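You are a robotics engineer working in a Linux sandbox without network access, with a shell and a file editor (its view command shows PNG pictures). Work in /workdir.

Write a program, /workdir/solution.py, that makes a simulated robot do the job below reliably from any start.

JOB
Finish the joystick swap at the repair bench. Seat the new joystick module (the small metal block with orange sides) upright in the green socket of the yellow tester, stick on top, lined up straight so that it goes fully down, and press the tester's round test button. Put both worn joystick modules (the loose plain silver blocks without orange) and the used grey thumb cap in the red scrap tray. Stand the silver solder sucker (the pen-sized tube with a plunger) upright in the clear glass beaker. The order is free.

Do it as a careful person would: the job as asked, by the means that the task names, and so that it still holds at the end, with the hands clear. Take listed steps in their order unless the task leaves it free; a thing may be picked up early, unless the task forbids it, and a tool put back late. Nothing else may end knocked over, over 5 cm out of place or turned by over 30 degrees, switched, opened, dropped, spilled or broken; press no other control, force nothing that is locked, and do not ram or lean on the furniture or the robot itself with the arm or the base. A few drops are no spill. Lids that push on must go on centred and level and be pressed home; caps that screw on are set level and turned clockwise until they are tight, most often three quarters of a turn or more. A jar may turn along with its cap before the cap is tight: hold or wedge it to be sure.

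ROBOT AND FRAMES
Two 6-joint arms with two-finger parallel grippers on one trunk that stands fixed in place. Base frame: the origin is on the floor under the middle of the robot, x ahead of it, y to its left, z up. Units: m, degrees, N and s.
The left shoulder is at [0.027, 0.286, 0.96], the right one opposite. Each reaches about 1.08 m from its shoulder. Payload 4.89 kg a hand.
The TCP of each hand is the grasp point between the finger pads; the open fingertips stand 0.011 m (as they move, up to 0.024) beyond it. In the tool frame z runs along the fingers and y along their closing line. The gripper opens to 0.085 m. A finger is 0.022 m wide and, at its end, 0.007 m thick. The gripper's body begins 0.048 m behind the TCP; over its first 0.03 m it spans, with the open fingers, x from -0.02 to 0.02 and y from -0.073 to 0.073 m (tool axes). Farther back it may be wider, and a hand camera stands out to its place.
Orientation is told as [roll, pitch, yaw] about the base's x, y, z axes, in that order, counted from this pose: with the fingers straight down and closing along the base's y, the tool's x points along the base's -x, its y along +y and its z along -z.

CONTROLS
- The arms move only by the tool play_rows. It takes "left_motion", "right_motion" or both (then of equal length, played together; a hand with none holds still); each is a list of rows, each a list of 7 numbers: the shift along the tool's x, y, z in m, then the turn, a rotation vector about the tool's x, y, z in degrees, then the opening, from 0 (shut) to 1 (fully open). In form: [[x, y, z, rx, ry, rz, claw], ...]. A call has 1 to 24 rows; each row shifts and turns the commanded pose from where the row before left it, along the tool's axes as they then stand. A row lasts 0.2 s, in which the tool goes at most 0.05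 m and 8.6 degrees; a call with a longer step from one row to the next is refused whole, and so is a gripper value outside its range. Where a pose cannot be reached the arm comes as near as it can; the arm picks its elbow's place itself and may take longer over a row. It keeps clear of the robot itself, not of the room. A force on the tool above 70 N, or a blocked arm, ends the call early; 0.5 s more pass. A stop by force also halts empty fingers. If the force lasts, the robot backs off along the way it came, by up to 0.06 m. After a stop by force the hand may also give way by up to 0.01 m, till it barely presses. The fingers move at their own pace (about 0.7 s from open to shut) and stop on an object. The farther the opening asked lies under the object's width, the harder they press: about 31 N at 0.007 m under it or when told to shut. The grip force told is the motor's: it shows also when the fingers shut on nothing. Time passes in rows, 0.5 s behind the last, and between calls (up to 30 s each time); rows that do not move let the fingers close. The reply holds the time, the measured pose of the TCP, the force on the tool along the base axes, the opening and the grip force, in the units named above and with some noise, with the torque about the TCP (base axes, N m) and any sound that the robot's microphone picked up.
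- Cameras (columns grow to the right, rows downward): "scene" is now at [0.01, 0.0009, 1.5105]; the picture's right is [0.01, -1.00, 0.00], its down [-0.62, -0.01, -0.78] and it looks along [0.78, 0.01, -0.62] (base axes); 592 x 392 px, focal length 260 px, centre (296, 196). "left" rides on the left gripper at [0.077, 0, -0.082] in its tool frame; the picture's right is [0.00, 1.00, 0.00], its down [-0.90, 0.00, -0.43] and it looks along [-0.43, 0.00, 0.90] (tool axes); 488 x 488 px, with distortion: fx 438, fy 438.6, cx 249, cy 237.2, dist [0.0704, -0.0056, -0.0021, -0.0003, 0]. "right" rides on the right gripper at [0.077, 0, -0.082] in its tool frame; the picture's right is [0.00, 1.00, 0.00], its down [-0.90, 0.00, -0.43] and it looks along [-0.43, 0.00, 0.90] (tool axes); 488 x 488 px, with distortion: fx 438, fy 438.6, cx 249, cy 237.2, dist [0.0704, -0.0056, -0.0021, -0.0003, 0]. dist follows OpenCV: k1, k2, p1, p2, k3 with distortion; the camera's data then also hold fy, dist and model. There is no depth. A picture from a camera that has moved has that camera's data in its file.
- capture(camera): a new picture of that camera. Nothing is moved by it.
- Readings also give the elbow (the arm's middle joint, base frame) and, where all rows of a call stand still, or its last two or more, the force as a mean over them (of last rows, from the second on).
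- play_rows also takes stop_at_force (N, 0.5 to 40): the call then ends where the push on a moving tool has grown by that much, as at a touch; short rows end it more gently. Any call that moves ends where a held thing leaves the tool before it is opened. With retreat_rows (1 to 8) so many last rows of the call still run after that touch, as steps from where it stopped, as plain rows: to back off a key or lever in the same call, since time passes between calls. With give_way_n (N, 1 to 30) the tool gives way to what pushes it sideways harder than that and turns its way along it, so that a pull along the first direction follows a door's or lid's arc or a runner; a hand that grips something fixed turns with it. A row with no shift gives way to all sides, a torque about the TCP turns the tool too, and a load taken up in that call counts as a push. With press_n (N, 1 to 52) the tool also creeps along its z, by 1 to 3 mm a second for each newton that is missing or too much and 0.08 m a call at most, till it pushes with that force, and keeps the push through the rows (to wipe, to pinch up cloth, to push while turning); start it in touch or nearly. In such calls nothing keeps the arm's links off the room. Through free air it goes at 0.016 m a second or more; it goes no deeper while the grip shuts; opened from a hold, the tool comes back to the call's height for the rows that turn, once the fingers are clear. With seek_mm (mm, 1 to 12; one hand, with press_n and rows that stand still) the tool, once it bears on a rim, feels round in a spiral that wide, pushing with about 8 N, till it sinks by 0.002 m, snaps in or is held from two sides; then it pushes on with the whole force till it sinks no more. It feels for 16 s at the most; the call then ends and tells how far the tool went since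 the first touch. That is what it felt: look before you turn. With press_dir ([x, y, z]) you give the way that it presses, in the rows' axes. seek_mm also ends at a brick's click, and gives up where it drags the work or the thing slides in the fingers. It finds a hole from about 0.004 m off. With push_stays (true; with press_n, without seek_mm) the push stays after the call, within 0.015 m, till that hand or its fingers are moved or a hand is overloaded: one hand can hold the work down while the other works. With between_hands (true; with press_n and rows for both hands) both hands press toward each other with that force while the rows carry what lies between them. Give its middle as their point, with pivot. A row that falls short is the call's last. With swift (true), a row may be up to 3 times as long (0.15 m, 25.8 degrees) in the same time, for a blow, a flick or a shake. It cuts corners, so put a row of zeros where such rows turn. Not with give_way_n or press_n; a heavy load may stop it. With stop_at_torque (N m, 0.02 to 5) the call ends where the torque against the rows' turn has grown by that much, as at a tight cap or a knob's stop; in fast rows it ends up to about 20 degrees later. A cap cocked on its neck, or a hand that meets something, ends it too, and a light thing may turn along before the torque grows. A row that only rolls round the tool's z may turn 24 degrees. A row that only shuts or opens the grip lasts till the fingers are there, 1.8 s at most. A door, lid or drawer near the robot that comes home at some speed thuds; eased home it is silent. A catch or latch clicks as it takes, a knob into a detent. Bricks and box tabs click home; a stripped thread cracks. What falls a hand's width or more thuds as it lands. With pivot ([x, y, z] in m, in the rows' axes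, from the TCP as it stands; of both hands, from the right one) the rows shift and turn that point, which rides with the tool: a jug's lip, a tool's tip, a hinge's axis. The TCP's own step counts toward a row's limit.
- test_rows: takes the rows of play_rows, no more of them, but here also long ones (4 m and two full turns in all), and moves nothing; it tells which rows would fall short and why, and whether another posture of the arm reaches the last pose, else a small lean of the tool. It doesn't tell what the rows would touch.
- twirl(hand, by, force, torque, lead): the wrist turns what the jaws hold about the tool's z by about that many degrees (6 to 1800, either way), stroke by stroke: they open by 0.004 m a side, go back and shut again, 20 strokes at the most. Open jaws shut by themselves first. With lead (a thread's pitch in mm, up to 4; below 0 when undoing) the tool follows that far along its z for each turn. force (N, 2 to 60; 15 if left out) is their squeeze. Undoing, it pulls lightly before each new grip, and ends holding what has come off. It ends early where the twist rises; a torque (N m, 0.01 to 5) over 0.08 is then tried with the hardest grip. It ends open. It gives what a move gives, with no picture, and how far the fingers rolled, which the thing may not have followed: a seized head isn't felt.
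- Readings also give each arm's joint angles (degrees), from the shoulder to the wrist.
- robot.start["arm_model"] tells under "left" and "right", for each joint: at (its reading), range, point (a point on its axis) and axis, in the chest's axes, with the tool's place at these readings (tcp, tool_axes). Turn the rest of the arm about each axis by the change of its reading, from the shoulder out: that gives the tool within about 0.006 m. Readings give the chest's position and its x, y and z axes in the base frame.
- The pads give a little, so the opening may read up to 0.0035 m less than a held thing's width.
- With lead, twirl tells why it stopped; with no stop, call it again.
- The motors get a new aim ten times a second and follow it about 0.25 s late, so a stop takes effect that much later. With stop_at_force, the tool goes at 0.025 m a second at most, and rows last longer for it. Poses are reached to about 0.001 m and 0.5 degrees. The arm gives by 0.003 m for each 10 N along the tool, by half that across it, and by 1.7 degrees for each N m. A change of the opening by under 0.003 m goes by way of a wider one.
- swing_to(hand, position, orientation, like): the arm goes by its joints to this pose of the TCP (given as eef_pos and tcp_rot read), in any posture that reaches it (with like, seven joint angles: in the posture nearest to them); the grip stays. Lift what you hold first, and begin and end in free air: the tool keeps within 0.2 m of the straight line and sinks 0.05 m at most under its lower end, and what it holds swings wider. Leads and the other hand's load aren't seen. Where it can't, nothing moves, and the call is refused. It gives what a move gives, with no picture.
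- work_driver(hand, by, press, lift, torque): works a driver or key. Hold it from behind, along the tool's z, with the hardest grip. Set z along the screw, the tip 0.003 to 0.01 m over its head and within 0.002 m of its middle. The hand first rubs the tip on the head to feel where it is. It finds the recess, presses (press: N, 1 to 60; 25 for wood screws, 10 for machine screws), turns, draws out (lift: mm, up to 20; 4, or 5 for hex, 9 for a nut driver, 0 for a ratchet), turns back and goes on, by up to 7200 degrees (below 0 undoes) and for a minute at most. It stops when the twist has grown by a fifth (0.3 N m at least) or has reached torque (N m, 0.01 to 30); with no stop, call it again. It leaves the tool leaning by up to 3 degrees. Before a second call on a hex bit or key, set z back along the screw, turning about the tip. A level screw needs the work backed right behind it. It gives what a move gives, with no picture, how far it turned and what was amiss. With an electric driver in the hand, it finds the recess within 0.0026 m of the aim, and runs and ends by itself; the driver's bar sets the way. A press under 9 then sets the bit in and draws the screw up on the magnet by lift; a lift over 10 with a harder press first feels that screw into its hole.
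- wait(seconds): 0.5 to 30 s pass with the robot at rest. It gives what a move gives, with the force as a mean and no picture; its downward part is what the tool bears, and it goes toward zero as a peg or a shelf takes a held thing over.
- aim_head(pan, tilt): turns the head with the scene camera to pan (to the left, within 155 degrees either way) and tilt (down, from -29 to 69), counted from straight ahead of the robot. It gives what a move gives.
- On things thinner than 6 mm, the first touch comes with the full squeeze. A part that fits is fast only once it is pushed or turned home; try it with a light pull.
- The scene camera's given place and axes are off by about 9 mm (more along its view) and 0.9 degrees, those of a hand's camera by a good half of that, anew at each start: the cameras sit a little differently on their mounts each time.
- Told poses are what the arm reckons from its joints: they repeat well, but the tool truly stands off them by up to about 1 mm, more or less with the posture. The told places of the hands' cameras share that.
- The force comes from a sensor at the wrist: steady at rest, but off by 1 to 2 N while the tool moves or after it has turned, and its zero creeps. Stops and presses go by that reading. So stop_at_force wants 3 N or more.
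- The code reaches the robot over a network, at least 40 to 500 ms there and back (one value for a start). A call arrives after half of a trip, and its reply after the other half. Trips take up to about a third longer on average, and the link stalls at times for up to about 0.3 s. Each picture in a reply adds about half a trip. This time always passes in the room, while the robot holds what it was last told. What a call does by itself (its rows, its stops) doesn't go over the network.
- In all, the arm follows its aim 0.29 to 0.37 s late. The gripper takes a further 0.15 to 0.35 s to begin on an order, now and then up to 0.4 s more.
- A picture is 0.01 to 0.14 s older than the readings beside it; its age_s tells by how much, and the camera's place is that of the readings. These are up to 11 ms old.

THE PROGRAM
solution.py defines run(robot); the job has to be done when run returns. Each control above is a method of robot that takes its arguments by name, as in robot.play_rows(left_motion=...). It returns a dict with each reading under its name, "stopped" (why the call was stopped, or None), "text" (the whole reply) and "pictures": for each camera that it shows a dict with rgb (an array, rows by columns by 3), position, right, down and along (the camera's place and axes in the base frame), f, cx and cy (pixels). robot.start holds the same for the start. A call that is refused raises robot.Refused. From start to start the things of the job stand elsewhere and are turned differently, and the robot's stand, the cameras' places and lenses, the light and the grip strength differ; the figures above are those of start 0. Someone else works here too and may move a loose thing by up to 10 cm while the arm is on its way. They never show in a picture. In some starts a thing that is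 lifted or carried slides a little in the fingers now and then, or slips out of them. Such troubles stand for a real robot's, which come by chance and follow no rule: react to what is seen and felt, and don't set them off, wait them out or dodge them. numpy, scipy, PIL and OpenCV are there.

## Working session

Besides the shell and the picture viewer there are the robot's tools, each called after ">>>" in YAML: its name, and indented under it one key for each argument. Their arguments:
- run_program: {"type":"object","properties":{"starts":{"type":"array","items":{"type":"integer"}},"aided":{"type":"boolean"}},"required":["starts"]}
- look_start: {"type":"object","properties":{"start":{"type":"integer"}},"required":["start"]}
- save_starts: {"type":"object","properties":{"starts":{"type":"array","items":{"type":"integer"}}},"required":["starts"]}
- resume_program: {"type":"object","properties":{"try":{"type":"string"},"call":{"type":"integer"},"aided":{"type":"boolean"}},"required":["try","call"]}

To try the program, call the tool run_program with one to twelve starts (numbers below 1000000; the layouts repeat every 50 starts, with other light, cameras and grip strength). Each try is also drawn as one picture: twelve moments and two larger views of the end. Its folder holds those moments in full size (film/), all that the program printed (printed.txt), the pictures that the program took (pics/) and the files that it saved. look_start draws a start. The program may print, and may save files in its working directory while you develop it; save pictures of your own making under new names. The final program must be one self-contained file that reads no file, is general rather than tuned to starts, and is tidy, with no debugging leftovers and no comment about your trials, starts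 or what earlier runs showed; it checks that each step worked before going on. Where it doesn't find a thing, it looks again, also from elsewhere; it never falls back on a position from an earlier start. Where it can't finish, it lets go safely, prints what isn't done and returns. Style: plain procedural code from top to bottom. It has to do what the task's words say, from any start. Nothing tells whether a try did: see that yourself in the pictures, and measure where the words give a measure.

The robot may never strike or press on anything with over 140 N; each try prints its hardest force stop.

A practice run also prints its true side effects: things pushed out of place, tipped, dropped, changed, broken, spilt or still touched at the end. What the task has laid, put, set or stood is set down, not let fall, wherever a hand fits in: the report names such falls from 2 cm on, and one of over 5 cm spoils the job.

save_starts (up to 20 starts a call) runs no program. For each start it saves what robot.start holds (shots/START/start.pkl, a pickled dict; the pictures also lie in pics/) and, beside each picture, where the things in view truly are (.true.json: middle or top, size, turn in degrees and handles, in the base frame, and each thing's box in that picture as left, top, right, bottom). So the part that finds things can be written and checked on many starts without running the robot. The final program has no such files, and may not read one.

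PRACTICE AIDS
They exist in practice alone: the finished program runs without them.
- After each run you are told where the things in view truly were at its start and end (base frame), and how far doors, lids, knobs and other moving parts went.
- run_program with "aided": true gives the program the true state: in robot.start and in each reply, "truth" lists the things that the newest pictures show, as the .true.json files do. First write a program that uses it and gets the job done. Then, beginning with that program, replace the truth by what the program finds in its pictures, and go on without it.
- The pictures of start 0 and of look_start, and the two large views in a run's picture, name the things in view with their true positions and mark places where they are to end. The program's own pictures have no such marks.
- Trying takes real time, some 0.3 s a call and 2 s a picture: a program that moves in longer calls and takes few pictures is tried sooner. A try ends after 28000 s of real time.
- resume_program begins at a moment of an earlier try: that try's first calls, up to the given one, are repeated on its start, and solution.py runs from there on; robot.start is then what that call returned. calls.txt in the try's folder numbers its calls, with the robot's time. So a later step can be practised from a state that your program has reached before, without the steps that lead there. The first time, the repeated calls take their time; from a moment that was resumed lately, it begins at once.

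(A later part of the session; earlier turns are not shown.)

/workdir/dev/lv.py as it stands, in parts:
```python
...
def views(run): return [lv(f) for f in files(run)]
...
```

View /workdir/dev/v.png

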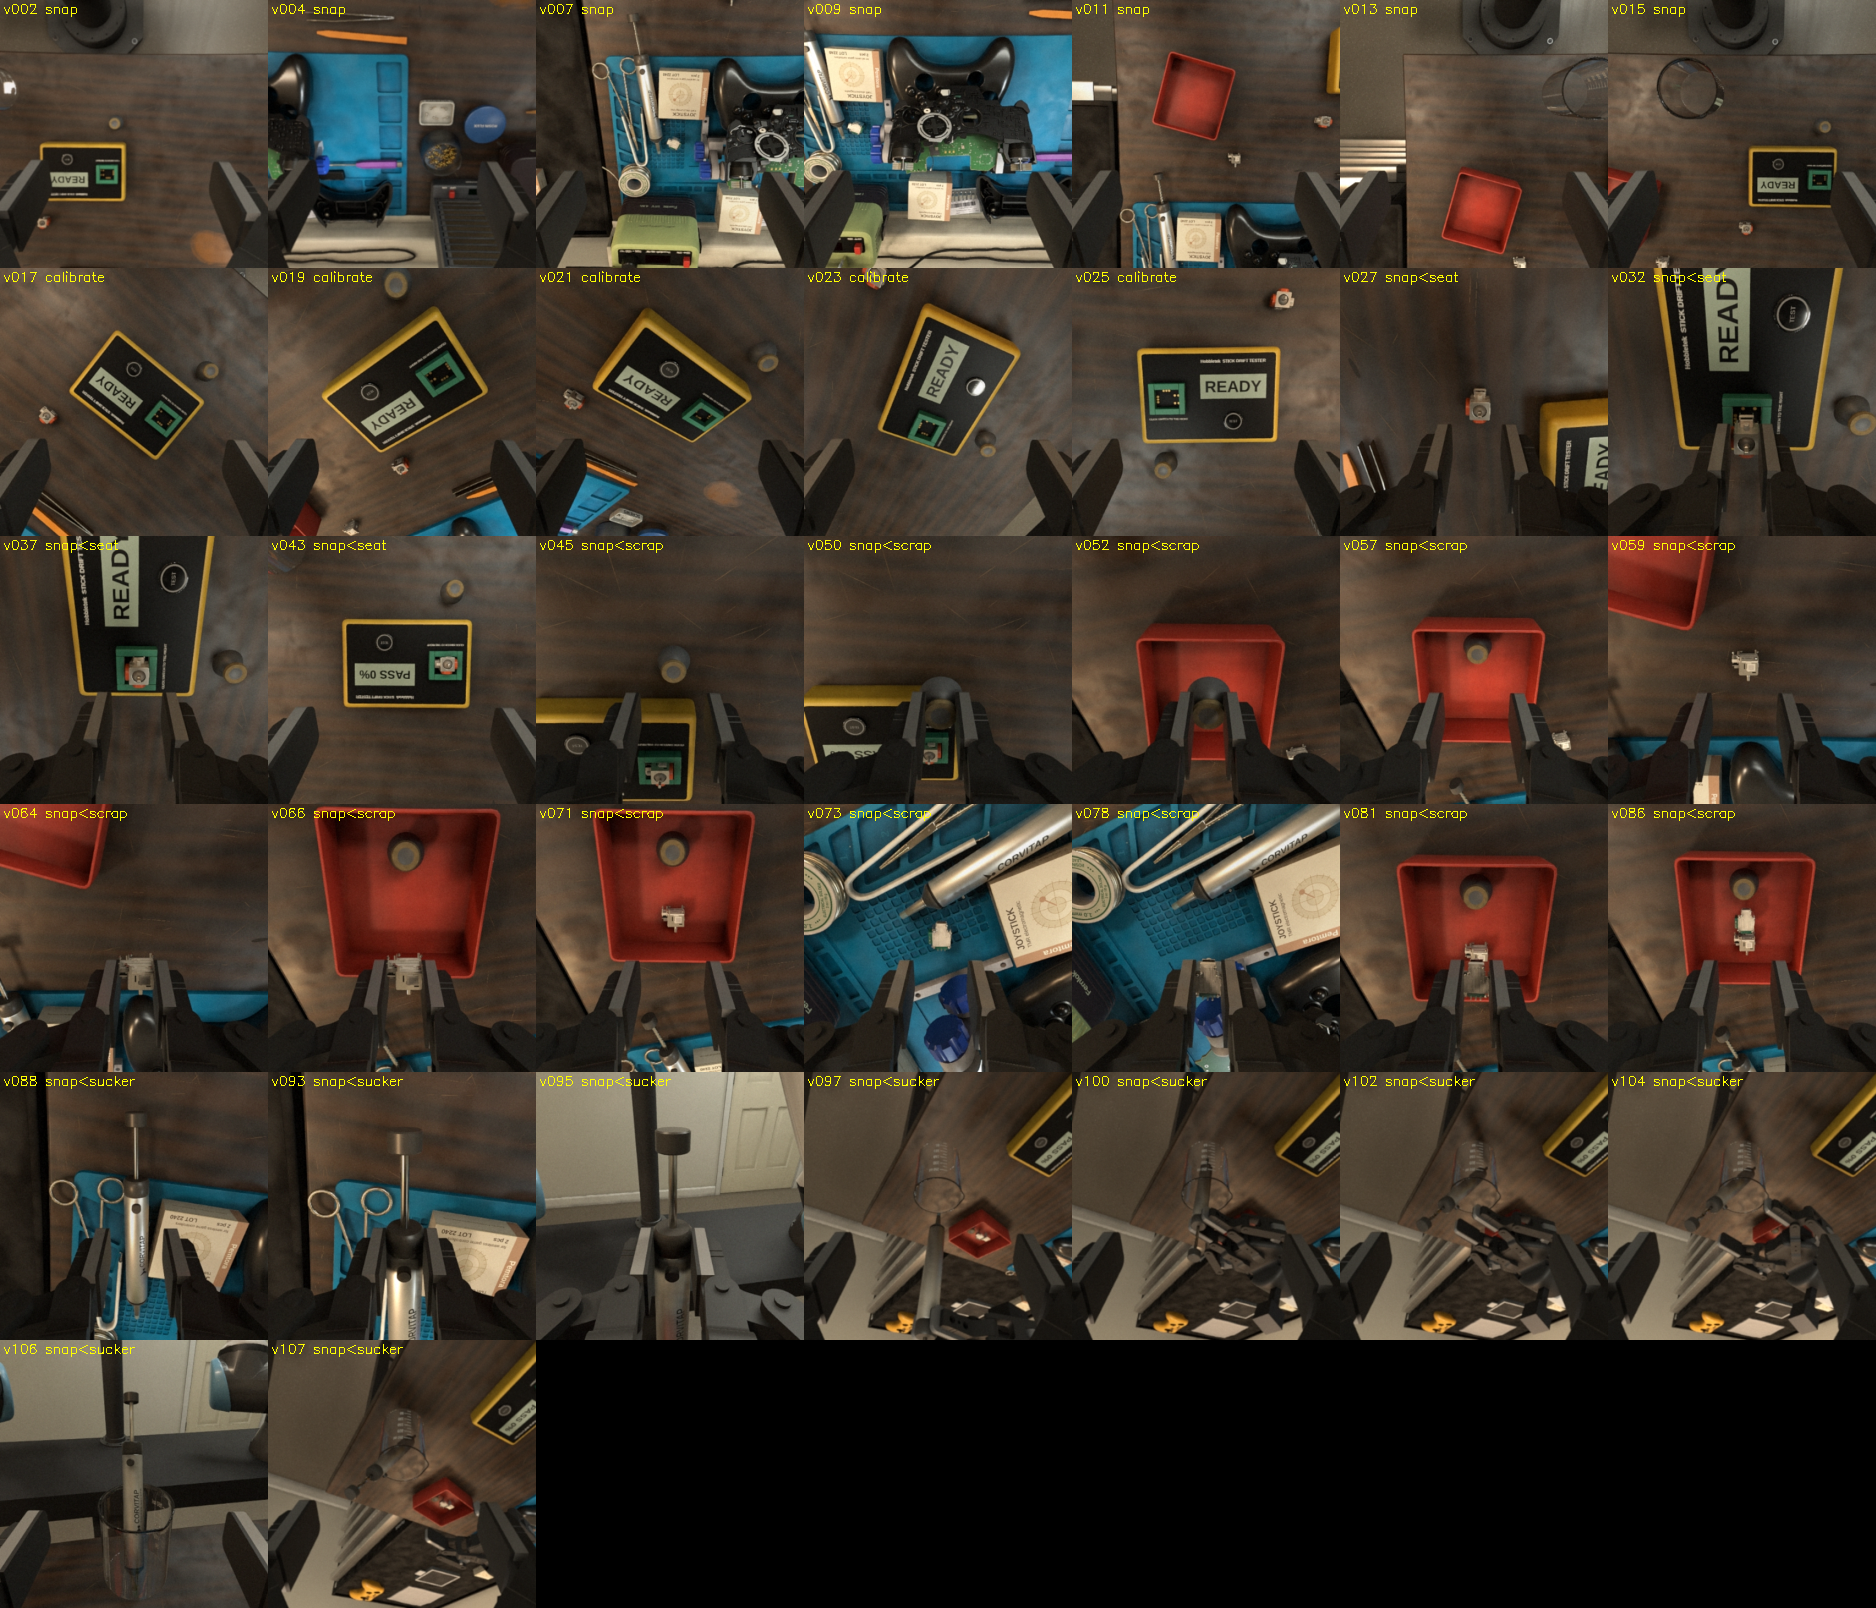

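```bash
cd /workdir && ls dev runs && cat dev/p1.py
```

```text
dev:
base0.py
c1.py
c2.py
c3.py
dbg.py
e1.py
e2.py
lv.py
m0left.npy
mont.py
p1.py
show.sh
tab.py
tab.txt
tab2.py
v.png
v1.png
vis0.py

runs:
004_start0
005_start0
006_start0
007_start0
008_start0
009_start1
010_start19
010_start2
010_start3
010_start5
from types import SimpleNamespace

import cv2
import numpy as np
from scipy import ndimage
from scipy.optimize import least_squares
from scipy.spatial.transform import Rotation

FULL_OPENING = 0.085
CAMERA_PLACE = np.array([0.077, 0.0, -0.082])
CAMERA_TILT = 25.6
PANEL_HEIGHT = 0.0283
SOCKET = np.array([-0.038, 0.0, 0.0])
SOCKET_DEPTH = 0.0068
BUTTON = np.array([0.022, -0.022, 0.003])
PLATE_HEIGHT = 0.014
MODULE_FOOT = np.array([0.0012, 0.0012, -PLATE_HEIGHT])


class Trouble(Exception):
    """A step did not go as planned."""


# ---------------------------------------------------------------- geometry
# A pose is [x, y, z, roll, pitch, yaw] in the base frame, in m and degrees.

def pose_at(place, yaw=0.0, pitch=0.0):
    return np.array([*place[:3], 0.0, pitch, yaw])


def raised(pose, by):
    return pose + np.eye(len(pose))[2] * by


def at_height(pose, z):
    return raised(pose, z - pose[2])


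def wrap(angle, period=360.0):
    return (angle + period / 2) % period - period / 2


def bearing(vector):
    return np.degrees(np.arctan2(vector[1], vector[0]))


def apart(a, b):
    return np.hypot(a[0] - b[0], a[1] - b[1])


def axes(pose):
    return Rotation.from_euler("xyz", pose[3:], degrees=True).as_matrix()


def tool_axes(pose):
    return axes(pose) * [-1.0, 1.0, -1.0]


def placed(pose, points):
    return pose[:3] + np.asarray(points) @ axes(pose).T


# ---------------------------------------------------------------- motion

def make_arm(robot, side):
    start = robot.start
    aim = np.array(start[side + "_eef_pos"] + start[side + "_tcp_rot"], float)
    base = np.add(start["chest position"], start["arm_model"][side]["point"][0])
    arm = SimpleNamespace(robot=robot, side=side, base=base, aim=aim, opening=FULL_OPENING,
                          mount=np.zeros(6))
    take_readings(arm, start)
    return arm


def take_readings(arm, reply):
    """Note the readings, and keep the reckoned aim within the arm's accuracy of them."""
    arm.pose = np.array(reply[arm.side + "_eef_pos"] + reply[arm.side + "_tcp_rot"], float)
    arm.pose[5] = arm.aim[5] + wrap(arm.pose[5] - arm.aim[5])
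    slack = np.array([0.0008] * 3 + [0.5, 0.5, 0.5])
    slack[[3, 5]] /= np.cos(np.radians(arm.pose[4]))
    arm.aim = arm.pose + np.clip(arm.aim - arm.pose, -slack, slack)
    arm.width = reply[arm.side + "_gripper_width"]
    arm.force = np.array(reply[arm.side + "_ft_force"])
    arm.torque = np.array(reply[arm.side + "_ft_torque"])


def rows_through(arm, poses, step, turn=8.0):
    rows, last = [], arm.aim
    for goal in poses:
        change = goal - last
        count = max(1, np.linalg.norm(change[:3]) / step, np.linalg.norm(change[3:]) / turn)
        for pose in np.linspace(last, goal, int(np.ceil(count)) + 1)[1:]:
            to_tool = tool_axes(last).T
            twist = Rotation.from_matrix(to_tool @ tool_axes(pose)).as_rotvec(degrees=True)
            rows.append([*(to_tool @ (pose - last)[:3]).tolist(), *twist.tolist(),
                         float(arm.opening / FULL_OPENING)])
            last = pose
    return rows


def play(arm, poses, step, **options):
    """Go through the poses in straight lines; returns why the arm stopped early, or None."""
    rows = rows_through(arm, poses, step)
    first = arm.aim
    for done in range(0, len(rows), 24):
        reply = arm.robot.play_rows(**{arm.side + "_motion": rows[done:done + 24]}, **options)
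        if reply["stopped"]:
            break
    arm.aim = poses[-1].copy()
    take_readings(arm, reply)
    return reply["stopped"]


def move(arm, *poses, step=0.04):
    stopped = play(arm, poses, step)
    if stopped:
        raise Trouble(stopped)


def feel(arm, pose, force=4.0, step=0.002):
    """Go slowly toward the pose; tells whether something was touched on the way."""
    return play(arm, [pose], step, stop_at_force=force) is not None


def set_grip(arm, opening):
    arm.opening = opening
    play(arm, [arm.aim] * 2, 1.0)


def finger_reach(opening):
    """How far the fingertips stand beyond the TCP."""
    return np.interp(opening, [0.0, 0.015, 0.025, 0.038, 0.051, 0.085],
                     [0.0237, 0.024, 0.0237, 0.0225, 0.0207, 0.0107])


def arm_heading(arm, place):
    """The tool's yaw at which the last joint is in the middle of its range."""
    offset = np.degrees(np.arcsin(0.134 / max(apart(place, arm.base), 0.2)))
    return bearing(place[:2] - arm.base[:2]) + np.sign(arm.base[1]) * offset


def wrist_yaw(arm, place, yaw):
    heading = arm_heading(arm, place)
    return heading + wrap(yaw - heading)


# ---------------------------------------------------------------- cameras

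def capture(arm):
    picture = arm.robot.capture(camera=arm.side)["pictures"][arm.side]
    return make_view(arm, picture)


def make_view(arm, picture):
    return SimpleNamespace(
        arm=arm, rgb=np.asarray(picture["rgb"], np.float32) / 255,
        place=np.array(picture["position"]),
        axes=np.column_stack([picture["right"], picture["down"], picture["along"]]),
        focal=np.array([picture["f"], picture.get("fy", picture["f"])]),
        centre=np.array([picture["cx"], picture["cy"]]),
        dist=picture.get("dist", np.zeros(5)), width=arm.width, tool=arm.pose)


def camera_pose(view):
    """The camera's place and axes, corrected for how it sits on its mount."""
    mount = view.arm.mount
    return view.place + view.axes @ mount[:3], view.axes @ Rotation.from_rotvec(mount[3:]).as_matrix()


def project(view, points):
    place, frame = camera_pose(view)
    local = (points - place) @ frame
    depth = np.maximum(local[..., 2], 0.01)
    x, y = np.clip(local[..., 0] / depth, -1, 1), np.clip(local[..., 1] / depth, -1, 1)
    k1, k2, p1, p2, k3 = view.dist
    r2 = x * x + y * y
    radial = 1 + r2 * (k1 + r2 * (k2 + r2 * k3))
    bent = np.stack([x * radial + 2 * p1 * x * y + p2 * (r2 + 2 * x * x),
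                     y * radial + 2 * p2 * x * y + p1 * (r2 + 2 * y * y)], axis=-1)
    return view.centre + view.focal * bent


def viewpoint(target, distance, yaw, pitch):
    """The tool pose from which the hand camera looks straight at the target."""
    pose = pose_at(target, yaw, pitch)
    sight = np.array([-np.sin(np.radians(CAMERA_TILT)), 0.0, np.cos(np.radians(CAMERA_TILT))])
    pose[:3] -= tool_axes(pose) @ (CAMERA_PLACE + distance * sight)
    return pose


def sample(image, pixels):
    return cv2.remap(image, pixels.astype(np.float32), None, cv2.INTER_LINEAR,
                     borderMode=cv2.BORDER_REPLICATE)


def rectangle(centre, length, width, count=10, span=0.8):
    """Short counter-clockwise strokes, as pairs of points, along a level rectangle."""
    corners = np.add(centre, np.array([[1, -1, 0], [1, 1, 0], [-1, 1, 0], [-1, -1, 0]]) * [length, width, 0] / 2)
    shares = np.linspace(0.5 - span / 2, 0.5 + span / 2, count)[:, None, None] + [[0.0], [0.01]]
    return np.concatenate([a + shares * (b - a) for a, b in zip(corners, np.roll(corners, -1, axis=0))])


def circle(centre, radius, count=24):
    angles = np.linspace(0, 2 * np.pi, count, endpoint=False)[:, None] + [0.0, 0.01]
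    return np.add(centre, radius * np.stack([np.cos(angles), np.sin(angles), 0 * angles], axis=-1))


def find_edges(view, image, strokes, reach):
    """Where the image falls most steeply from the left to the right of each stroke."""
    pixels = project(view, strokes)
    along = pixels[:, 1] - pixels[:, 0]
    normals = along[:, ::-1] * [-1, 1] / (np.linalg.norm(along, axis=1, keepdims=True) + 1e-12)
    steps = np.arange(-reach - 2, reach + 2.01, 0.1)
    profiles = sample(image, pixels[:, :1] + steps[:, None] * normals[:, None])
    fall = -ndimage.gaussian_filter1d(profiles, 8, order=1, mode="nearest")[:, 20:-20]
    best = fall.argmax(axis=1)
    edges = pixels[:, 0] + steps[20 + best, None] * normals
    inside = np.all((edges > 2) & (edges < np.array(image.shape[::-1]) - 3), axis=1)
    valid = inside & (best > 0) & (best < fall.shape[1] - 1) & (fall.max(axis=1) > 0.0005)
    return edges, normals, valid


def edge_misses(view, strokes, found):
    edges, normals, valid = found
    return np.where(valid, np.sum((project(view, strokes[:, 0]) - edges) * normals, axis=1), 9.0)


def fit_outline(view, image, outline, pose, reaches, free=(0, 1, 5)):
    """Refine a pose until the outline lies on the image's edges.

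    Returns the pose, the share of the outline that fits, and the edges."""
    units = np.diag([0.001, 0.001, 0.001, 1.0, 1.0, 1.0])[list(free)]
    for reach in reaches:
        found = find_edges(view, image, placed(pose, outline), reach)
        fit = least_squares(lambda change: edge_misses(view, placed(pose + change @ units, outline), found),
                            np.zeros(len(free)), loss="cauchy", f_scale=reach / 6)
        pose = pose + fit.x @ units
    return pose, np.mean(np.abs(fit.fun) < 1.0), found


def light(view, channel):
    """One colour channel as linear light, in which blurred edges keep their place."""
    return view.rgb[..., channel] ** 2.2


TESTER_OUTLINE = np.concatenate([rectangle([0, 0, 0], 0.12, 0.08)[:, ::-1],
                                 rectangle([0.022, 0.01, 0.0004], 0.06, 0.022)])
PLATE_OUTLINE = np.concatenate([rectangle([0, 0, 0], 0.013, 0.013, span=0.75),
                                circle([0, 0, 0], 0.0046)[:, ::-1]])


def calibrate(arm, tester):
    """Work out how the hand camera sits on its mount from views of the tester."""
    heading = arm_heading(arm, tester)
    seen = []
    for turn, pitch, distance in [(0, 20, 0.27), (-75, -5, 0.22), (0, -15, 0.23), (75, -5, 0.22), (140, 15, 0.22)]:
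        move(arm, viewpoint(tester, distance, heading + turn, pitch))
        view = capture(arm)
        pose, share, found = fit_outline(view, light(view, 1), TESTER_OUTLINE, tester, (18, 12, 6, 3), (0, 1, 2, 5))
        print('cal', share, pose.round(4))
        if share > 0.6:
            seen.append((view, found))
    units = np.diag([0.001, 0.001, 0.001, 1.0, 1.0, 1.0])[[0, 1, 2, 5]]

    def misses(guess):
        arm.mount = guess[:6] / 1000
        strokes = placed(tester + guess[6:] @ units, TESTER_OUTLINE)
        return np.concatenate([edge_misses(view, strokes, found) for view, found in seen])

    fit = least_squares(misses, np.zeros(10), loss="soft_l1", f_scale=0.5)
    share = np.mean(np.abs(misses(fit.x)) < 1.0)
    print('mount', fit.x.round(2), share, np.median(np.abs(fit.fun)))
    return tester + fit.x[6:] @ units
```

```bash
cd /workdir && cat dev/e2.py && cat dev/dbg.py && cat dev/lv.py dev/mont.py
```

```text
KNOWN = {}
def tr(robot, name):
    return [t for t in robot.truth if t['name'] == name and 'centre' in t]
def note(robot):
    for n in ['new joystick module', 'used thumb cap', 'solder sucker', 'water beaker', 'scrap tray', 'stick drift tester', 'worn joystick module']:
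        for t in tr(robot, n):
            k = n + (str(t['size'][0]) if 'worn' in n else '')
            p = pose_at(t['centre'], t['yaw']); p[3] = t['tilt']
            if k in KNOWN and np.linalg.norm(KNOWN[k][:3] - p[:3]) > 0.003: print('CHANGED', k, KNOWN[k], p)
            KNOWN[k] = p
def get(k):
    p = KNOWN[k].copy(); p[3] = 0; return p
def snap(arm):
    v = capture(arm); note(arm.robot); return v

def clearances(pose, opening, points):
    local = (points - pose[:3]) @ tool_axes(pose)
    local[:, 2] = finger_reach(opening) - local[:, 2]
    half = opening / 2
    parts = np.array([[-0.011, 0.011, half + 0.0075, 0.0], [-0.011, 0.011, half + 0.013, 0.008], [-0.014, 0.014, half + 0.028, 0.035],
                      [-0.02, 0.02, half + 0.042, 0.048], [-0.02, 0.02, 0.071, 0.068], [-0.06, 0.102, 0.025, 0.098], [-0.045, 0.045, 0.045, 0.115]])
    x, y, z = local.T[:, :, None]
    return np.max([parts[:, 0] - x, x - parts[:, 1], np.abs(y) - parts[:, 2], parts[:, 3] - z], axis=0).min(axis=1)
def obstacles(skip):
    P = [placed(at_height(get('stick drift tester'), 0.879), rectangle([0, 0, 0], .13, .09, 20, 1)[:, 0]),
         placed(at_height(get('scrap tray'), 0.884), rectangle([0, 0, 0], .102, .094, 20, 1)[:, 0]),
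         placed(at_height(get('water beaker'), 0.945), circle([0, 0, 0], .038)[:, 0])]
    for k in KNOWN:
        if k != skip and ('module' in k or 'cap' in k): P.append(placed(get(k), circle([0, 0, 0.008], .012, 12)[:, 0]))
    return np.concatenate(P)
def best(arm, cands, opening, skip):
    ob = obstacles(skip)
    sc = [min(0.012, clearances(c, opening, ob).min()) - 1e-5 * abs(c[5] - arm_heading(arm, c)) for c in cands]
    print('clearance', max(sc)); return cands[int(np.argmax(sc))]
def travel(arm, goal, z=1.0):
    move(arm, at_height(arm.aim, max(z, arm.aim[2])), at_height(goal, max(z, goal[2])), goal)
def scrap(R, k, slot):
    for i in range(3):
        p = get(k); tip = {'used thumb cap': 0.859, 'worn joystick module0.019': 0.853, 'worn joystick module0.021': p[2] + 0.001}[k]
        op = 0.034 if 'cap' in k or '19' in k else 0.028
        yaws = range(0, 360, 15) if 'cap' in k else [p[5] + 90, p[5] - 90] if '19' in k else [p[5] + 180]
        g = best(R, [pose_at([p[0], p[1], tip + finger_reach(0.017)], wrist_yaw(R, p, y)) for y in yaws], op, k)
        R.opening = op
        travel(R, raised(g, 0.05), 1.0 if p[0] < 0.8 else 0.985); snap(R)
        if apart(get(k), p) < 0.003: break
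    move(R, raised(g, 0.02)); print('touched', feel(R, g)); set_grip(R, 0); print(k, 'width', R.width)
    move(R, raised(g, 0.07), step=0.02); snap(R)
    for i in range(3):
        t = get('scrap tray'); q = placed(t, [slot * 0.027, 0, 0]); q[2] = g[2] - (0.005 if '21' in k else 0) + 0.002
        d = best(R, [pose_at(q, wrist_yaw(R, q, t[5] + y)) for y in (0, 180)], op, k)
        if R.aim[0] > 0.8: move(R, R.aim + [-0.05, -0.02, 0.03, 0, 0, 0])
        travel(R, raised(d, 0.06)); snap(R)
        if apart(get('scrap tray'), t) < 0.003: break
    move(R, raised(d, 0.012)); print('set down', feel(R, raised(d, -0.006), 3), R.pose[2] - d[2], R.width)
    set_grip(R, op); move(R, raised(d, 0.08)); snap(R)

def seat(L, tester):
    for i in range(3):
        m = get('new joystick module')
        mod = at_height(m, tester[2] - PANEL_HEIGHT + PLATE_HEIGHT); mod[:2] = placed(mod, -MODULE_FOOT)[:2]
        grips = lambda: [pose_at(placed(mod, [0, 0.0012, -0.0055 + finger_reach(0.016)]), wrist_yaw(L, mod, mod[5] + a)) for a in (0, 180)]
        g = best(L, grips(), 0.026, 'new joystick module')
        L.opening = 0.026
        travel(L, raised(g, 0.035)); v = snap(L)
        if apart(get('new joystick module'), m) < 0.003: break
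    mod, sh, _ = fit_outline(v, light(v, 2), PLATE_OUTLINE, mod, (8, 5, 3)); print('mod', mod, sh)
    g = best(L, grips(), 0.026, 'new joystick module')
    move(L, raised(g, 0.012)); print(feel(L, g)); set_grip(L, 0)
    plate = axes(L.pose).T @ (mod[:3] - L.pose[:3]); dyaw = L.pose[5] - mod[5]
    p = pose_at(placed(tester, SOCKET - MODULE_FOOT), wrist_yaw(L, tester, tester[5] + dyaw)); p[:3] -= axes(p) @ plate
    travel(L, raised(p, 0.010))
    for i in range(5):
        v = snap(L); tester, sh, _ = fit_outline(v, light(v, 1), TESTER_OUTLINE, tester, (6, 3))
        m2, sh2, _ = fit_outline(v, light(v, 2), PLATE_OUTLINE, pose_at(placed(L.pose, plate), L.pose[5] - dyaw), (8, 5, 3))
        print('plate', plate, '6dof', fit_outline(v, light(v, 2), PLATE_OUTLINE, m2, (3, 2), range(6))[0] - m2)
        plate = axes(L.pose).T @ (m2[:3] - L.pose[:3])
        e = placed(tester, SOCKET) - placed(m2, MODULE_FOOT); e[2] = 0
        print('tester', sh, 'plate', plate, sh2, 'e', e * 1000, 'dyaw', wrap(m2[5] - tester[5]))
        p0 = L.pose.copy()
        move(L, L.aim + [*e, 0, 0, 0])
        feel(L, at_height(L.aim, p[2] - 0.003), force=4, step=0.001)
        print('INSERT left', (e - (L.pose - p0)[:3]) * 1000, 'z', (L.pose[2] - p[2]) * 1000)
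        if L.pose[2] - p[2] < 0.002: break
        move(L, at_height(L.aim, p[2] + 0.01))
    set_grip(L, 0.026); move(L, raised(L.aim, 0.04)); snap(L)
    set_grip(L, 0)
    b = best(L, [pose_at(raised(placed(tester, BUTTON), finger_reach(0)), wrist_yaw(L, tester, y)) for y in range(0, 360, 30)], 0, None)
    travel(L, raised(b, 0.006))
    feel(L, raised(b, -0.006), force=8, step=0.001); print('button', L.pose - b, L.force)
    move(L, raised(b, 0.06)); L.opening = 0.085
    travel(L, viewpoint(tester, 0.24, L.aim[5], 20)); snap(L)

def sucker(R, L):
    for i in range(3):
        s = get('solder sucker'); s[5] = wrap(s[5] + 90)
        g = pose_at(placed(s, [-0.063, 0, 0]), s[5]); g[2] += finger_reach(0.02) - 0.005
        R.opening = 0.027
        travel(R, raised(g, 0.07)); snap(R)
        if apart(get('solder sucker'), s) < 0.003: break
    move(R, raised(g, 0.02)); print('touched', feel(R, g), R.pose - g); set_grip(R, 0); print('width', R.width, R.force, R.torque)
    tip = axes(R.pose).T @ (placed(s, [0.0755, 0, 0]) - R.pose[:3])
    move(R, raised(g, 0.05), step=0.01); print('width', R.width, R.force, R.torque); snap(R)
    b = get('water beaker'); b[:3] = placed(b, [0.002, 0, 0])
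    def stand(pitch, z):
        d = pose_at([b[0], b[1], z], bearing(b[:2] - R.base[:2]) - 60); d[:3] = placed(d, [0.002, 0, 0]); d[4] = pitch; d[:3] -= axes(d) @ tip; return d
    d = stand(80, 0.855)
    move(R, at_height(g, 1.0), at_height(g, 1.08) - [0.12, 0, 0, 0, 0, 0], raised(d, 0.12)); snap(R)
    move(L, viewpoint(at_height(b, 0.95), 0.33, -60, -20)); snap(L)
    b = get('water beaker'); b[:3] = placed(b, [0.002, 0, 0]); d = stand(80, 0.855)
    move(R, raised(d, 0.12), raised(d, 0.02), step=0.02); print('set', feel(R, raised(d, -0.01), 3), R.pose - d)
    move(R, stand(74.5, 0.855 + R.pose[2] - d[2]), step=0.002); snap(L)
    set_grip(R, 0.024); snap(L); set_grip(R, 0.085)
    move(R, R.aim - [*(tool_axes(R.aim)[:, 2] * 0.09), 0, 0, 0], step=0.015); snap(R)
    R.robot.wait(seconds=15); snap(L)
    print(KNOWN['solder sucker'])

def run(robot):
    L, R = make_arm(robot, 'left'), make_arm(robot, 'right'); note(robot)
    for t in [(0.45, 0.2), (0.85, 0.2)]:
        move(L, viewpoint([*t, 0.85], 0.38, 0, 20 if t[0] < 0.6 else 0)); snap(L)
    move(L, pose_at([0.35, 0.55, 1.2]))
    for t in [(0.85, -0.15), (0.88, 0.0), (0.62, -0.12), (0.45, -0.15), (0.45, 0.05)]:
        move(R, viewpoint([*t, 0.85], 0.38, 0, 20 if t[0] < 0.7 else 0)); snap(R)
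    tester = calibrate(R, at_height(get('stick drift tester'), 0.8783))
    for f, a in [(seat, (R, tester)), (scrap, (R, 'used thumb cap', -1)), (scrap, (R, 'worn joystick module0.019', 1)), (scrap, (R, 'worn joystick module0.021', 0)), (sucker, (R, L))]:
        try: f(*a)
        except Trouble as e:
            print('TROUBLE', e); snap(R); move(R, raised(R.aim, 0.05)); snap(R)

import pickle as _pk
class Spy:
    def __init__(s, robot):
        s._r = robot; s.start = robot.start; s.Refused = robot.Refused; s.n = 0; s.last = robot.start; s.truth = robot.start.get('truth'); s.log = open('log.txt', 'w')
    def __getattr__(s, name):
        def call(**kw):
            r = getattr(s._r, name)(**kw); s.n += 1
            s.truth = r.get('truth')
            if 'clock' in r:
                s.last = r
                h = 'left' if 'left_motion' in kw else 'right'
                extra = [l for l in r['text'].split('\n') if not l.startswith(('left', 'right', 'chest', 'head', 'clock'))]
                print(s.n, name, r['clock'], h, len(kw.get(h + '_motion', [])), {k: v for k, v in kw.items() if 'motion' not in k}, r[h + '_eef_pos'], r[h + '_tcp_rot'], 'F', r[h + '_ft_force'], r[h + '_ft_torque'], 'w', r[h + '_gripper_width'], r[h + '_grip_force'], 'q', r[h + '_joint angles'], r['stopped'], extra, file=s.log, flush=True)
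            elif name == 'test_rows':
                print(s.n, name, r['text'], file=s.log, flush=True)
            return r
        return call
_capture = capture
def capture(arm):
    import sys
    v = _capture(arm); s = arm.robot
    d = dict(vars(v)); d['rgb'] = (v.rgb * 255).round().astype(np.uint8); d['arm'] = dict(side=arm.side, mount=arm.mount.copy()); d['truth'] = s.truth
    f = sys._getframe(1); st = []
    while f and f.f_code.co_name != 'run': st.append(f.f_code.co_name); f = f.f_back
    d['stack'] = st
    _pk.dump(d, open('v%03d.pkl' % s.n, 'wb')); print(s.n, 'capture', arm.side, st, file=s.log, flush=True)
    return v
_run = run
def run(robot):
    np.set_printoptions(precision=4, suppress=True, linewidth=200)
    import sys
    spy = Spy(robot); out = sys.stdout
    class Tee:
        def write(s, t): spy.log.write(t); (out.write(t) if VERBOSE else None)
        def flush(s): spy.log.flush()
    sys.stdout = Tee()
    try: _run(spy)
    finally: sys.stdout = out; spy.log.flush()
VERBOSE = False
import pickle, glob, sys, cv2, numpy as np
from types import SimpleNamespace
from mont import mont
def lv(f):
    d = pickle.load(open(f, 'rb')); v = SimpleNamespace(**d); v.arm = SimpleNamespace(**d['arm']); v.u8 = d['rgb']; v.rgb = d['rgb'].astype(np.float32) / 255; v.file = f; v.tag = f.split('/')[-2] + '/' + f.split('/')[-1][:-4]; return v
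def rd(run):
    a = str(run).split('.'); return f'/workdir/runs/{int(a[0]):03d}_start' + (a[1] if len(a) > 1 else '*')
def files(run): return sorted(glob.glob(rd(run) + '/v*.pkl'))
def views(run): return [lv(f) for f in files(run)]
def view(run, n): return lv(glob.glob(rd(run) + f'/v{int(n):03d}.pkl')[0])
def bgr(a): return np.ascontiguousarray((np.clip(a, 0, 1) * 255).astype(np.uint8)[..., ::-1]) if a.ndim == 3 else cv2.cvtColor((np.clip(a, 0, 1) * 255).astype(np.uint8), cv2.COLOR_GRAY2BGR)
def tr(v, name): return [t for t in v.truth if t['name'] == name and 'centre' in t]
if __name__ == '__main__':
    run, cols, sc = sys.argv[1], int(sys.argv[2]), float(sys.argv[3])
    V = [view(run, n) for n in sys.argv[4:]] or views(run)
    mont([cv2.resize(bgr(v.rgb), None, fx=sc, fy=sc, interpolation=cv2.INTER_CUBIC if sc > 1 else cv2.INTER_AREA) for v in V], cols, labels=[v.tag[-4:] + ' ' + '<'.join(v.stack[:3]) for v in V])
import sys,cv2,numpy as np,pickle
def load(f):
    if f.endswith('.pkl'):
        p=pickle.load(open(f,'rb'))['pictures']; return np.ascontiguousarray(list(p.values())[0]['rgb'][...,::-1])
    return cv2.imread(f)
def mont(ims,cols,out='/workdir/dev/v.png',labels=None):
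    h=max(i.shape[0] for i in ims);w=max(i.shape[1] for i in ims)
    rows=(len(ims)+cols-1)//cols
    M=np.zeros((rows*h,cols*w,3),np.uint8)
    for k,i in enumerate(ims):
        M[k//cols*h:k//cols*h+i.shape[0],k%cols*w:k%cols*w+i.shape[1]]=i
        if labels: cv2.putText(M,str(labels[k]),(k%cols*w+3,k//cols*h+13),0,0.45,(0,255,255),1)
    cv2.imwrite(out,M)
if __name__=='__main__':
    cols=int(sys.argv[1]);sc=float(sys.argv[2]);fs=sys.argv[3:]
    mont([cv2.resize(load(f),None,fx=sc,fy=sc,interpolation=cv2.INTER_CUBIC if sc>1 else cv2.INTER_AREA) for f in fs],cols,labels=[f.split('/')[-1] if 'runs' not in f else f.split('/')[1]+'/'+f.split('/')[-1] for f in fs])
```

```bash
cd /workdir/dev && ls ../runs/010_start2 && python3 - <<'E'
from lv import *
V=views('10.2')
for v in V: print(v.tag, v.stack, v.tool.round(3))
E
python3 lv.py 10.2 3 1 2 4 7 9 11 13; nproc; free -g
```

```text
calls.txt
film
film.png
log.txt
pics
printed.txt
solution.py
v002.pkl
v004.pkl
v007.pkl
v009.pkl
v011.pkl
v013.pkl
v015.pkl
v017.pkl
v019.pkl
v021.pkl
v023.pkl
v025.pkl
v028.pkl
v033.pkl
v038.pkl
v044.pkl
v046.pkl
v051.pkl
v053.pkl
v058.pkl
v060.pkl
v065.pkl
v067.pkl
v072.pkl
v074.pkl
v079.pkl
v082.pkl
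v087.pkl
v089.pkl
v094.pkl
v096.pkl
v098.pkl
v102.pkl
v104.pkl
v107.pkl
v109.pkl
010_start2/v002 ['snap'] [ 0.457  0.2    1.124  0.1   20.1    0.   ]
010_start2/v004 ['snap'] [ 0.763  0.201  1.111  0.     0.2   -0.1  ]
010_start2/v007 ['snap'] [ 0.762 -0.15   1.112 -0.1    0.1    0.1  ]
010_start2/v009 ['snap'] [ 0.788 -0.02   1.109  0.4   -0.4    0.   ]
010_start2/v011 ['snap'] [ 0.626 -0.12   1.123  0.4   19.5    0.1  ]
010_start2/v013 ['snap'] [ 0.456 -0.15   1.123  0.4   19.5    0.1  ]
010_start2/v015 ['snap'] [ 0.456  0.05   1.125  0.2   19.6    0.2  ]
010_start2/v017 ['calibrate'] [ 0.533  0.131  1.044  0.2   19.7   38.8  ]
010_start2/v019 ['calibrate'] [  0.497   0.137   0.993   0.4    -5.2   -36.4  ]
010_start2/v021 ['calibrate'] [  0.479   0.086   0.994  -0.2   -15.6    38.6  ]
010_start2/v023 ['calibrate'] [ 5.320e-01  9.400e-02  9.930e-01 -2.000e-01 -5.100e+00  1.136e+02]
010_start2/v025 ['calibrate'] [ 5.070e-01  1.200e-01  9.960e-01 -1.000e-01  1.550e+01  1.787e+02]
010_start2/v028 ['snap', 'seat'] [ 3.72e-01  2.20e-02  9.19e-01  3.00e-01 -2.00e-01 -4.30e+01]
010_start2/v033 ['snap', 'seat'] [  0.521   0.159   0.924   0.2     0.    -90.2  ]
010_start2/v038 ['snap', 'seat'] [  0.52    0.158   0.952   0.3     0.    -90.1  ]
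010_start2/v044 ['snap', 'seat'] [ 0.541  0.119  1.016  0.1   19.6    0.2  ]
010_start2/v046 ['snap', 'scrap'] [ 0.378  0.19   0.933 -0.2   -0.2   45.   ]
010_start2/v051 ['snap', 'scrap'] [ 0.378  0.189  0.953 -0.2   -0.2   44.9  ]
010_start2/v053 ['snap', 'scrap'] [  0.648  -0.185   0.946   0.     -0.3   -19.   ]
010_start2/v058 ['snap', 'scrap'] [  0.648  -0.185   0.966   0.     -0.3   -19.   ]
010_start2/v060 ['snap', 'scrap'] [ 0.669 -0.082  0.928 -0.1   -0.4   -0.1  ]
010_start2/v065 ['snap', 'scrap'] [ 0.668 -0.082  0.947 -0.1   -0.4   -0.2  ]
010_start2/v067 ['snap', 'scrap'] [  0.596  -0.168   0.939   0.1     0.    -19.   ]
010_start2/v072 ['snap', 'scrap'] [  0.597  -0.168   0.96    0.3    -0.2   -19.   ]
010_start2/v074 ['snap', 'scrap'] [ 0.862 -0.149  0.943 -0.3   -0.1   66.1  ]
010_start2/v079 ['snap', 'scrap'] [ 0.862 -0.149  0.961 -0.3   -0.2   66.   ]
010_start2/v082 ['snap', 'scrap'] [  0.622  -0.176   0.948   0.     -0.2   -19.1  ]
010_start2/v087 ['snap', 'scrap'] [  0.622  -0.177   0.969   0.1    -0.3   -19.1  ]
010_start2/v089 ['snap', 'sucker'] [ 0.746 -0.191  0.954  0.    -0.2    7.9  ]
010_start2/v094 ['snap', 'sucker'] [ 0.746 -0.192  0.934  0.    -0.1    7.9  ]
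010_start2/v096 ['snap', 'sucker'] [  0.451  -0.168   1.114   0.2    79.5   -27.4  ]
010_start2/v098 ['snap', 'sucker'] [ 3.84e-01 -5.20e-02  1.13e+00  2.00e-01 -1.97e+01 -6.01e+01]
010_start2/v102 ['snap', 'sucker'] [ 3.84e-01 -5.20e-02  1.13e+00  2.00e-01 -1.97e+01 -6.01e+01]
010_start2/v104 ['snap', 'sucker'] [ 3.84e-01 -5.20e-02  1.13e+00  2.00e-01 -1.97e+01 -6.01e+01]
010_start2/v107 ['snap', 'sucker'] [  0.518  -0.202   1.018  -0.1    74.2   -27.7  ]
010_start2/v109 ['snap', 'sucker'] [ 3.84e-01 -5.20e-02  1.13e+00  2.00e-01 -1.97e+01 -6.01e+01]
2
               total        used        free      shared  buff/cache   available
Mem:               3           0           3           0           0           3
Swap:              0           0           0
```

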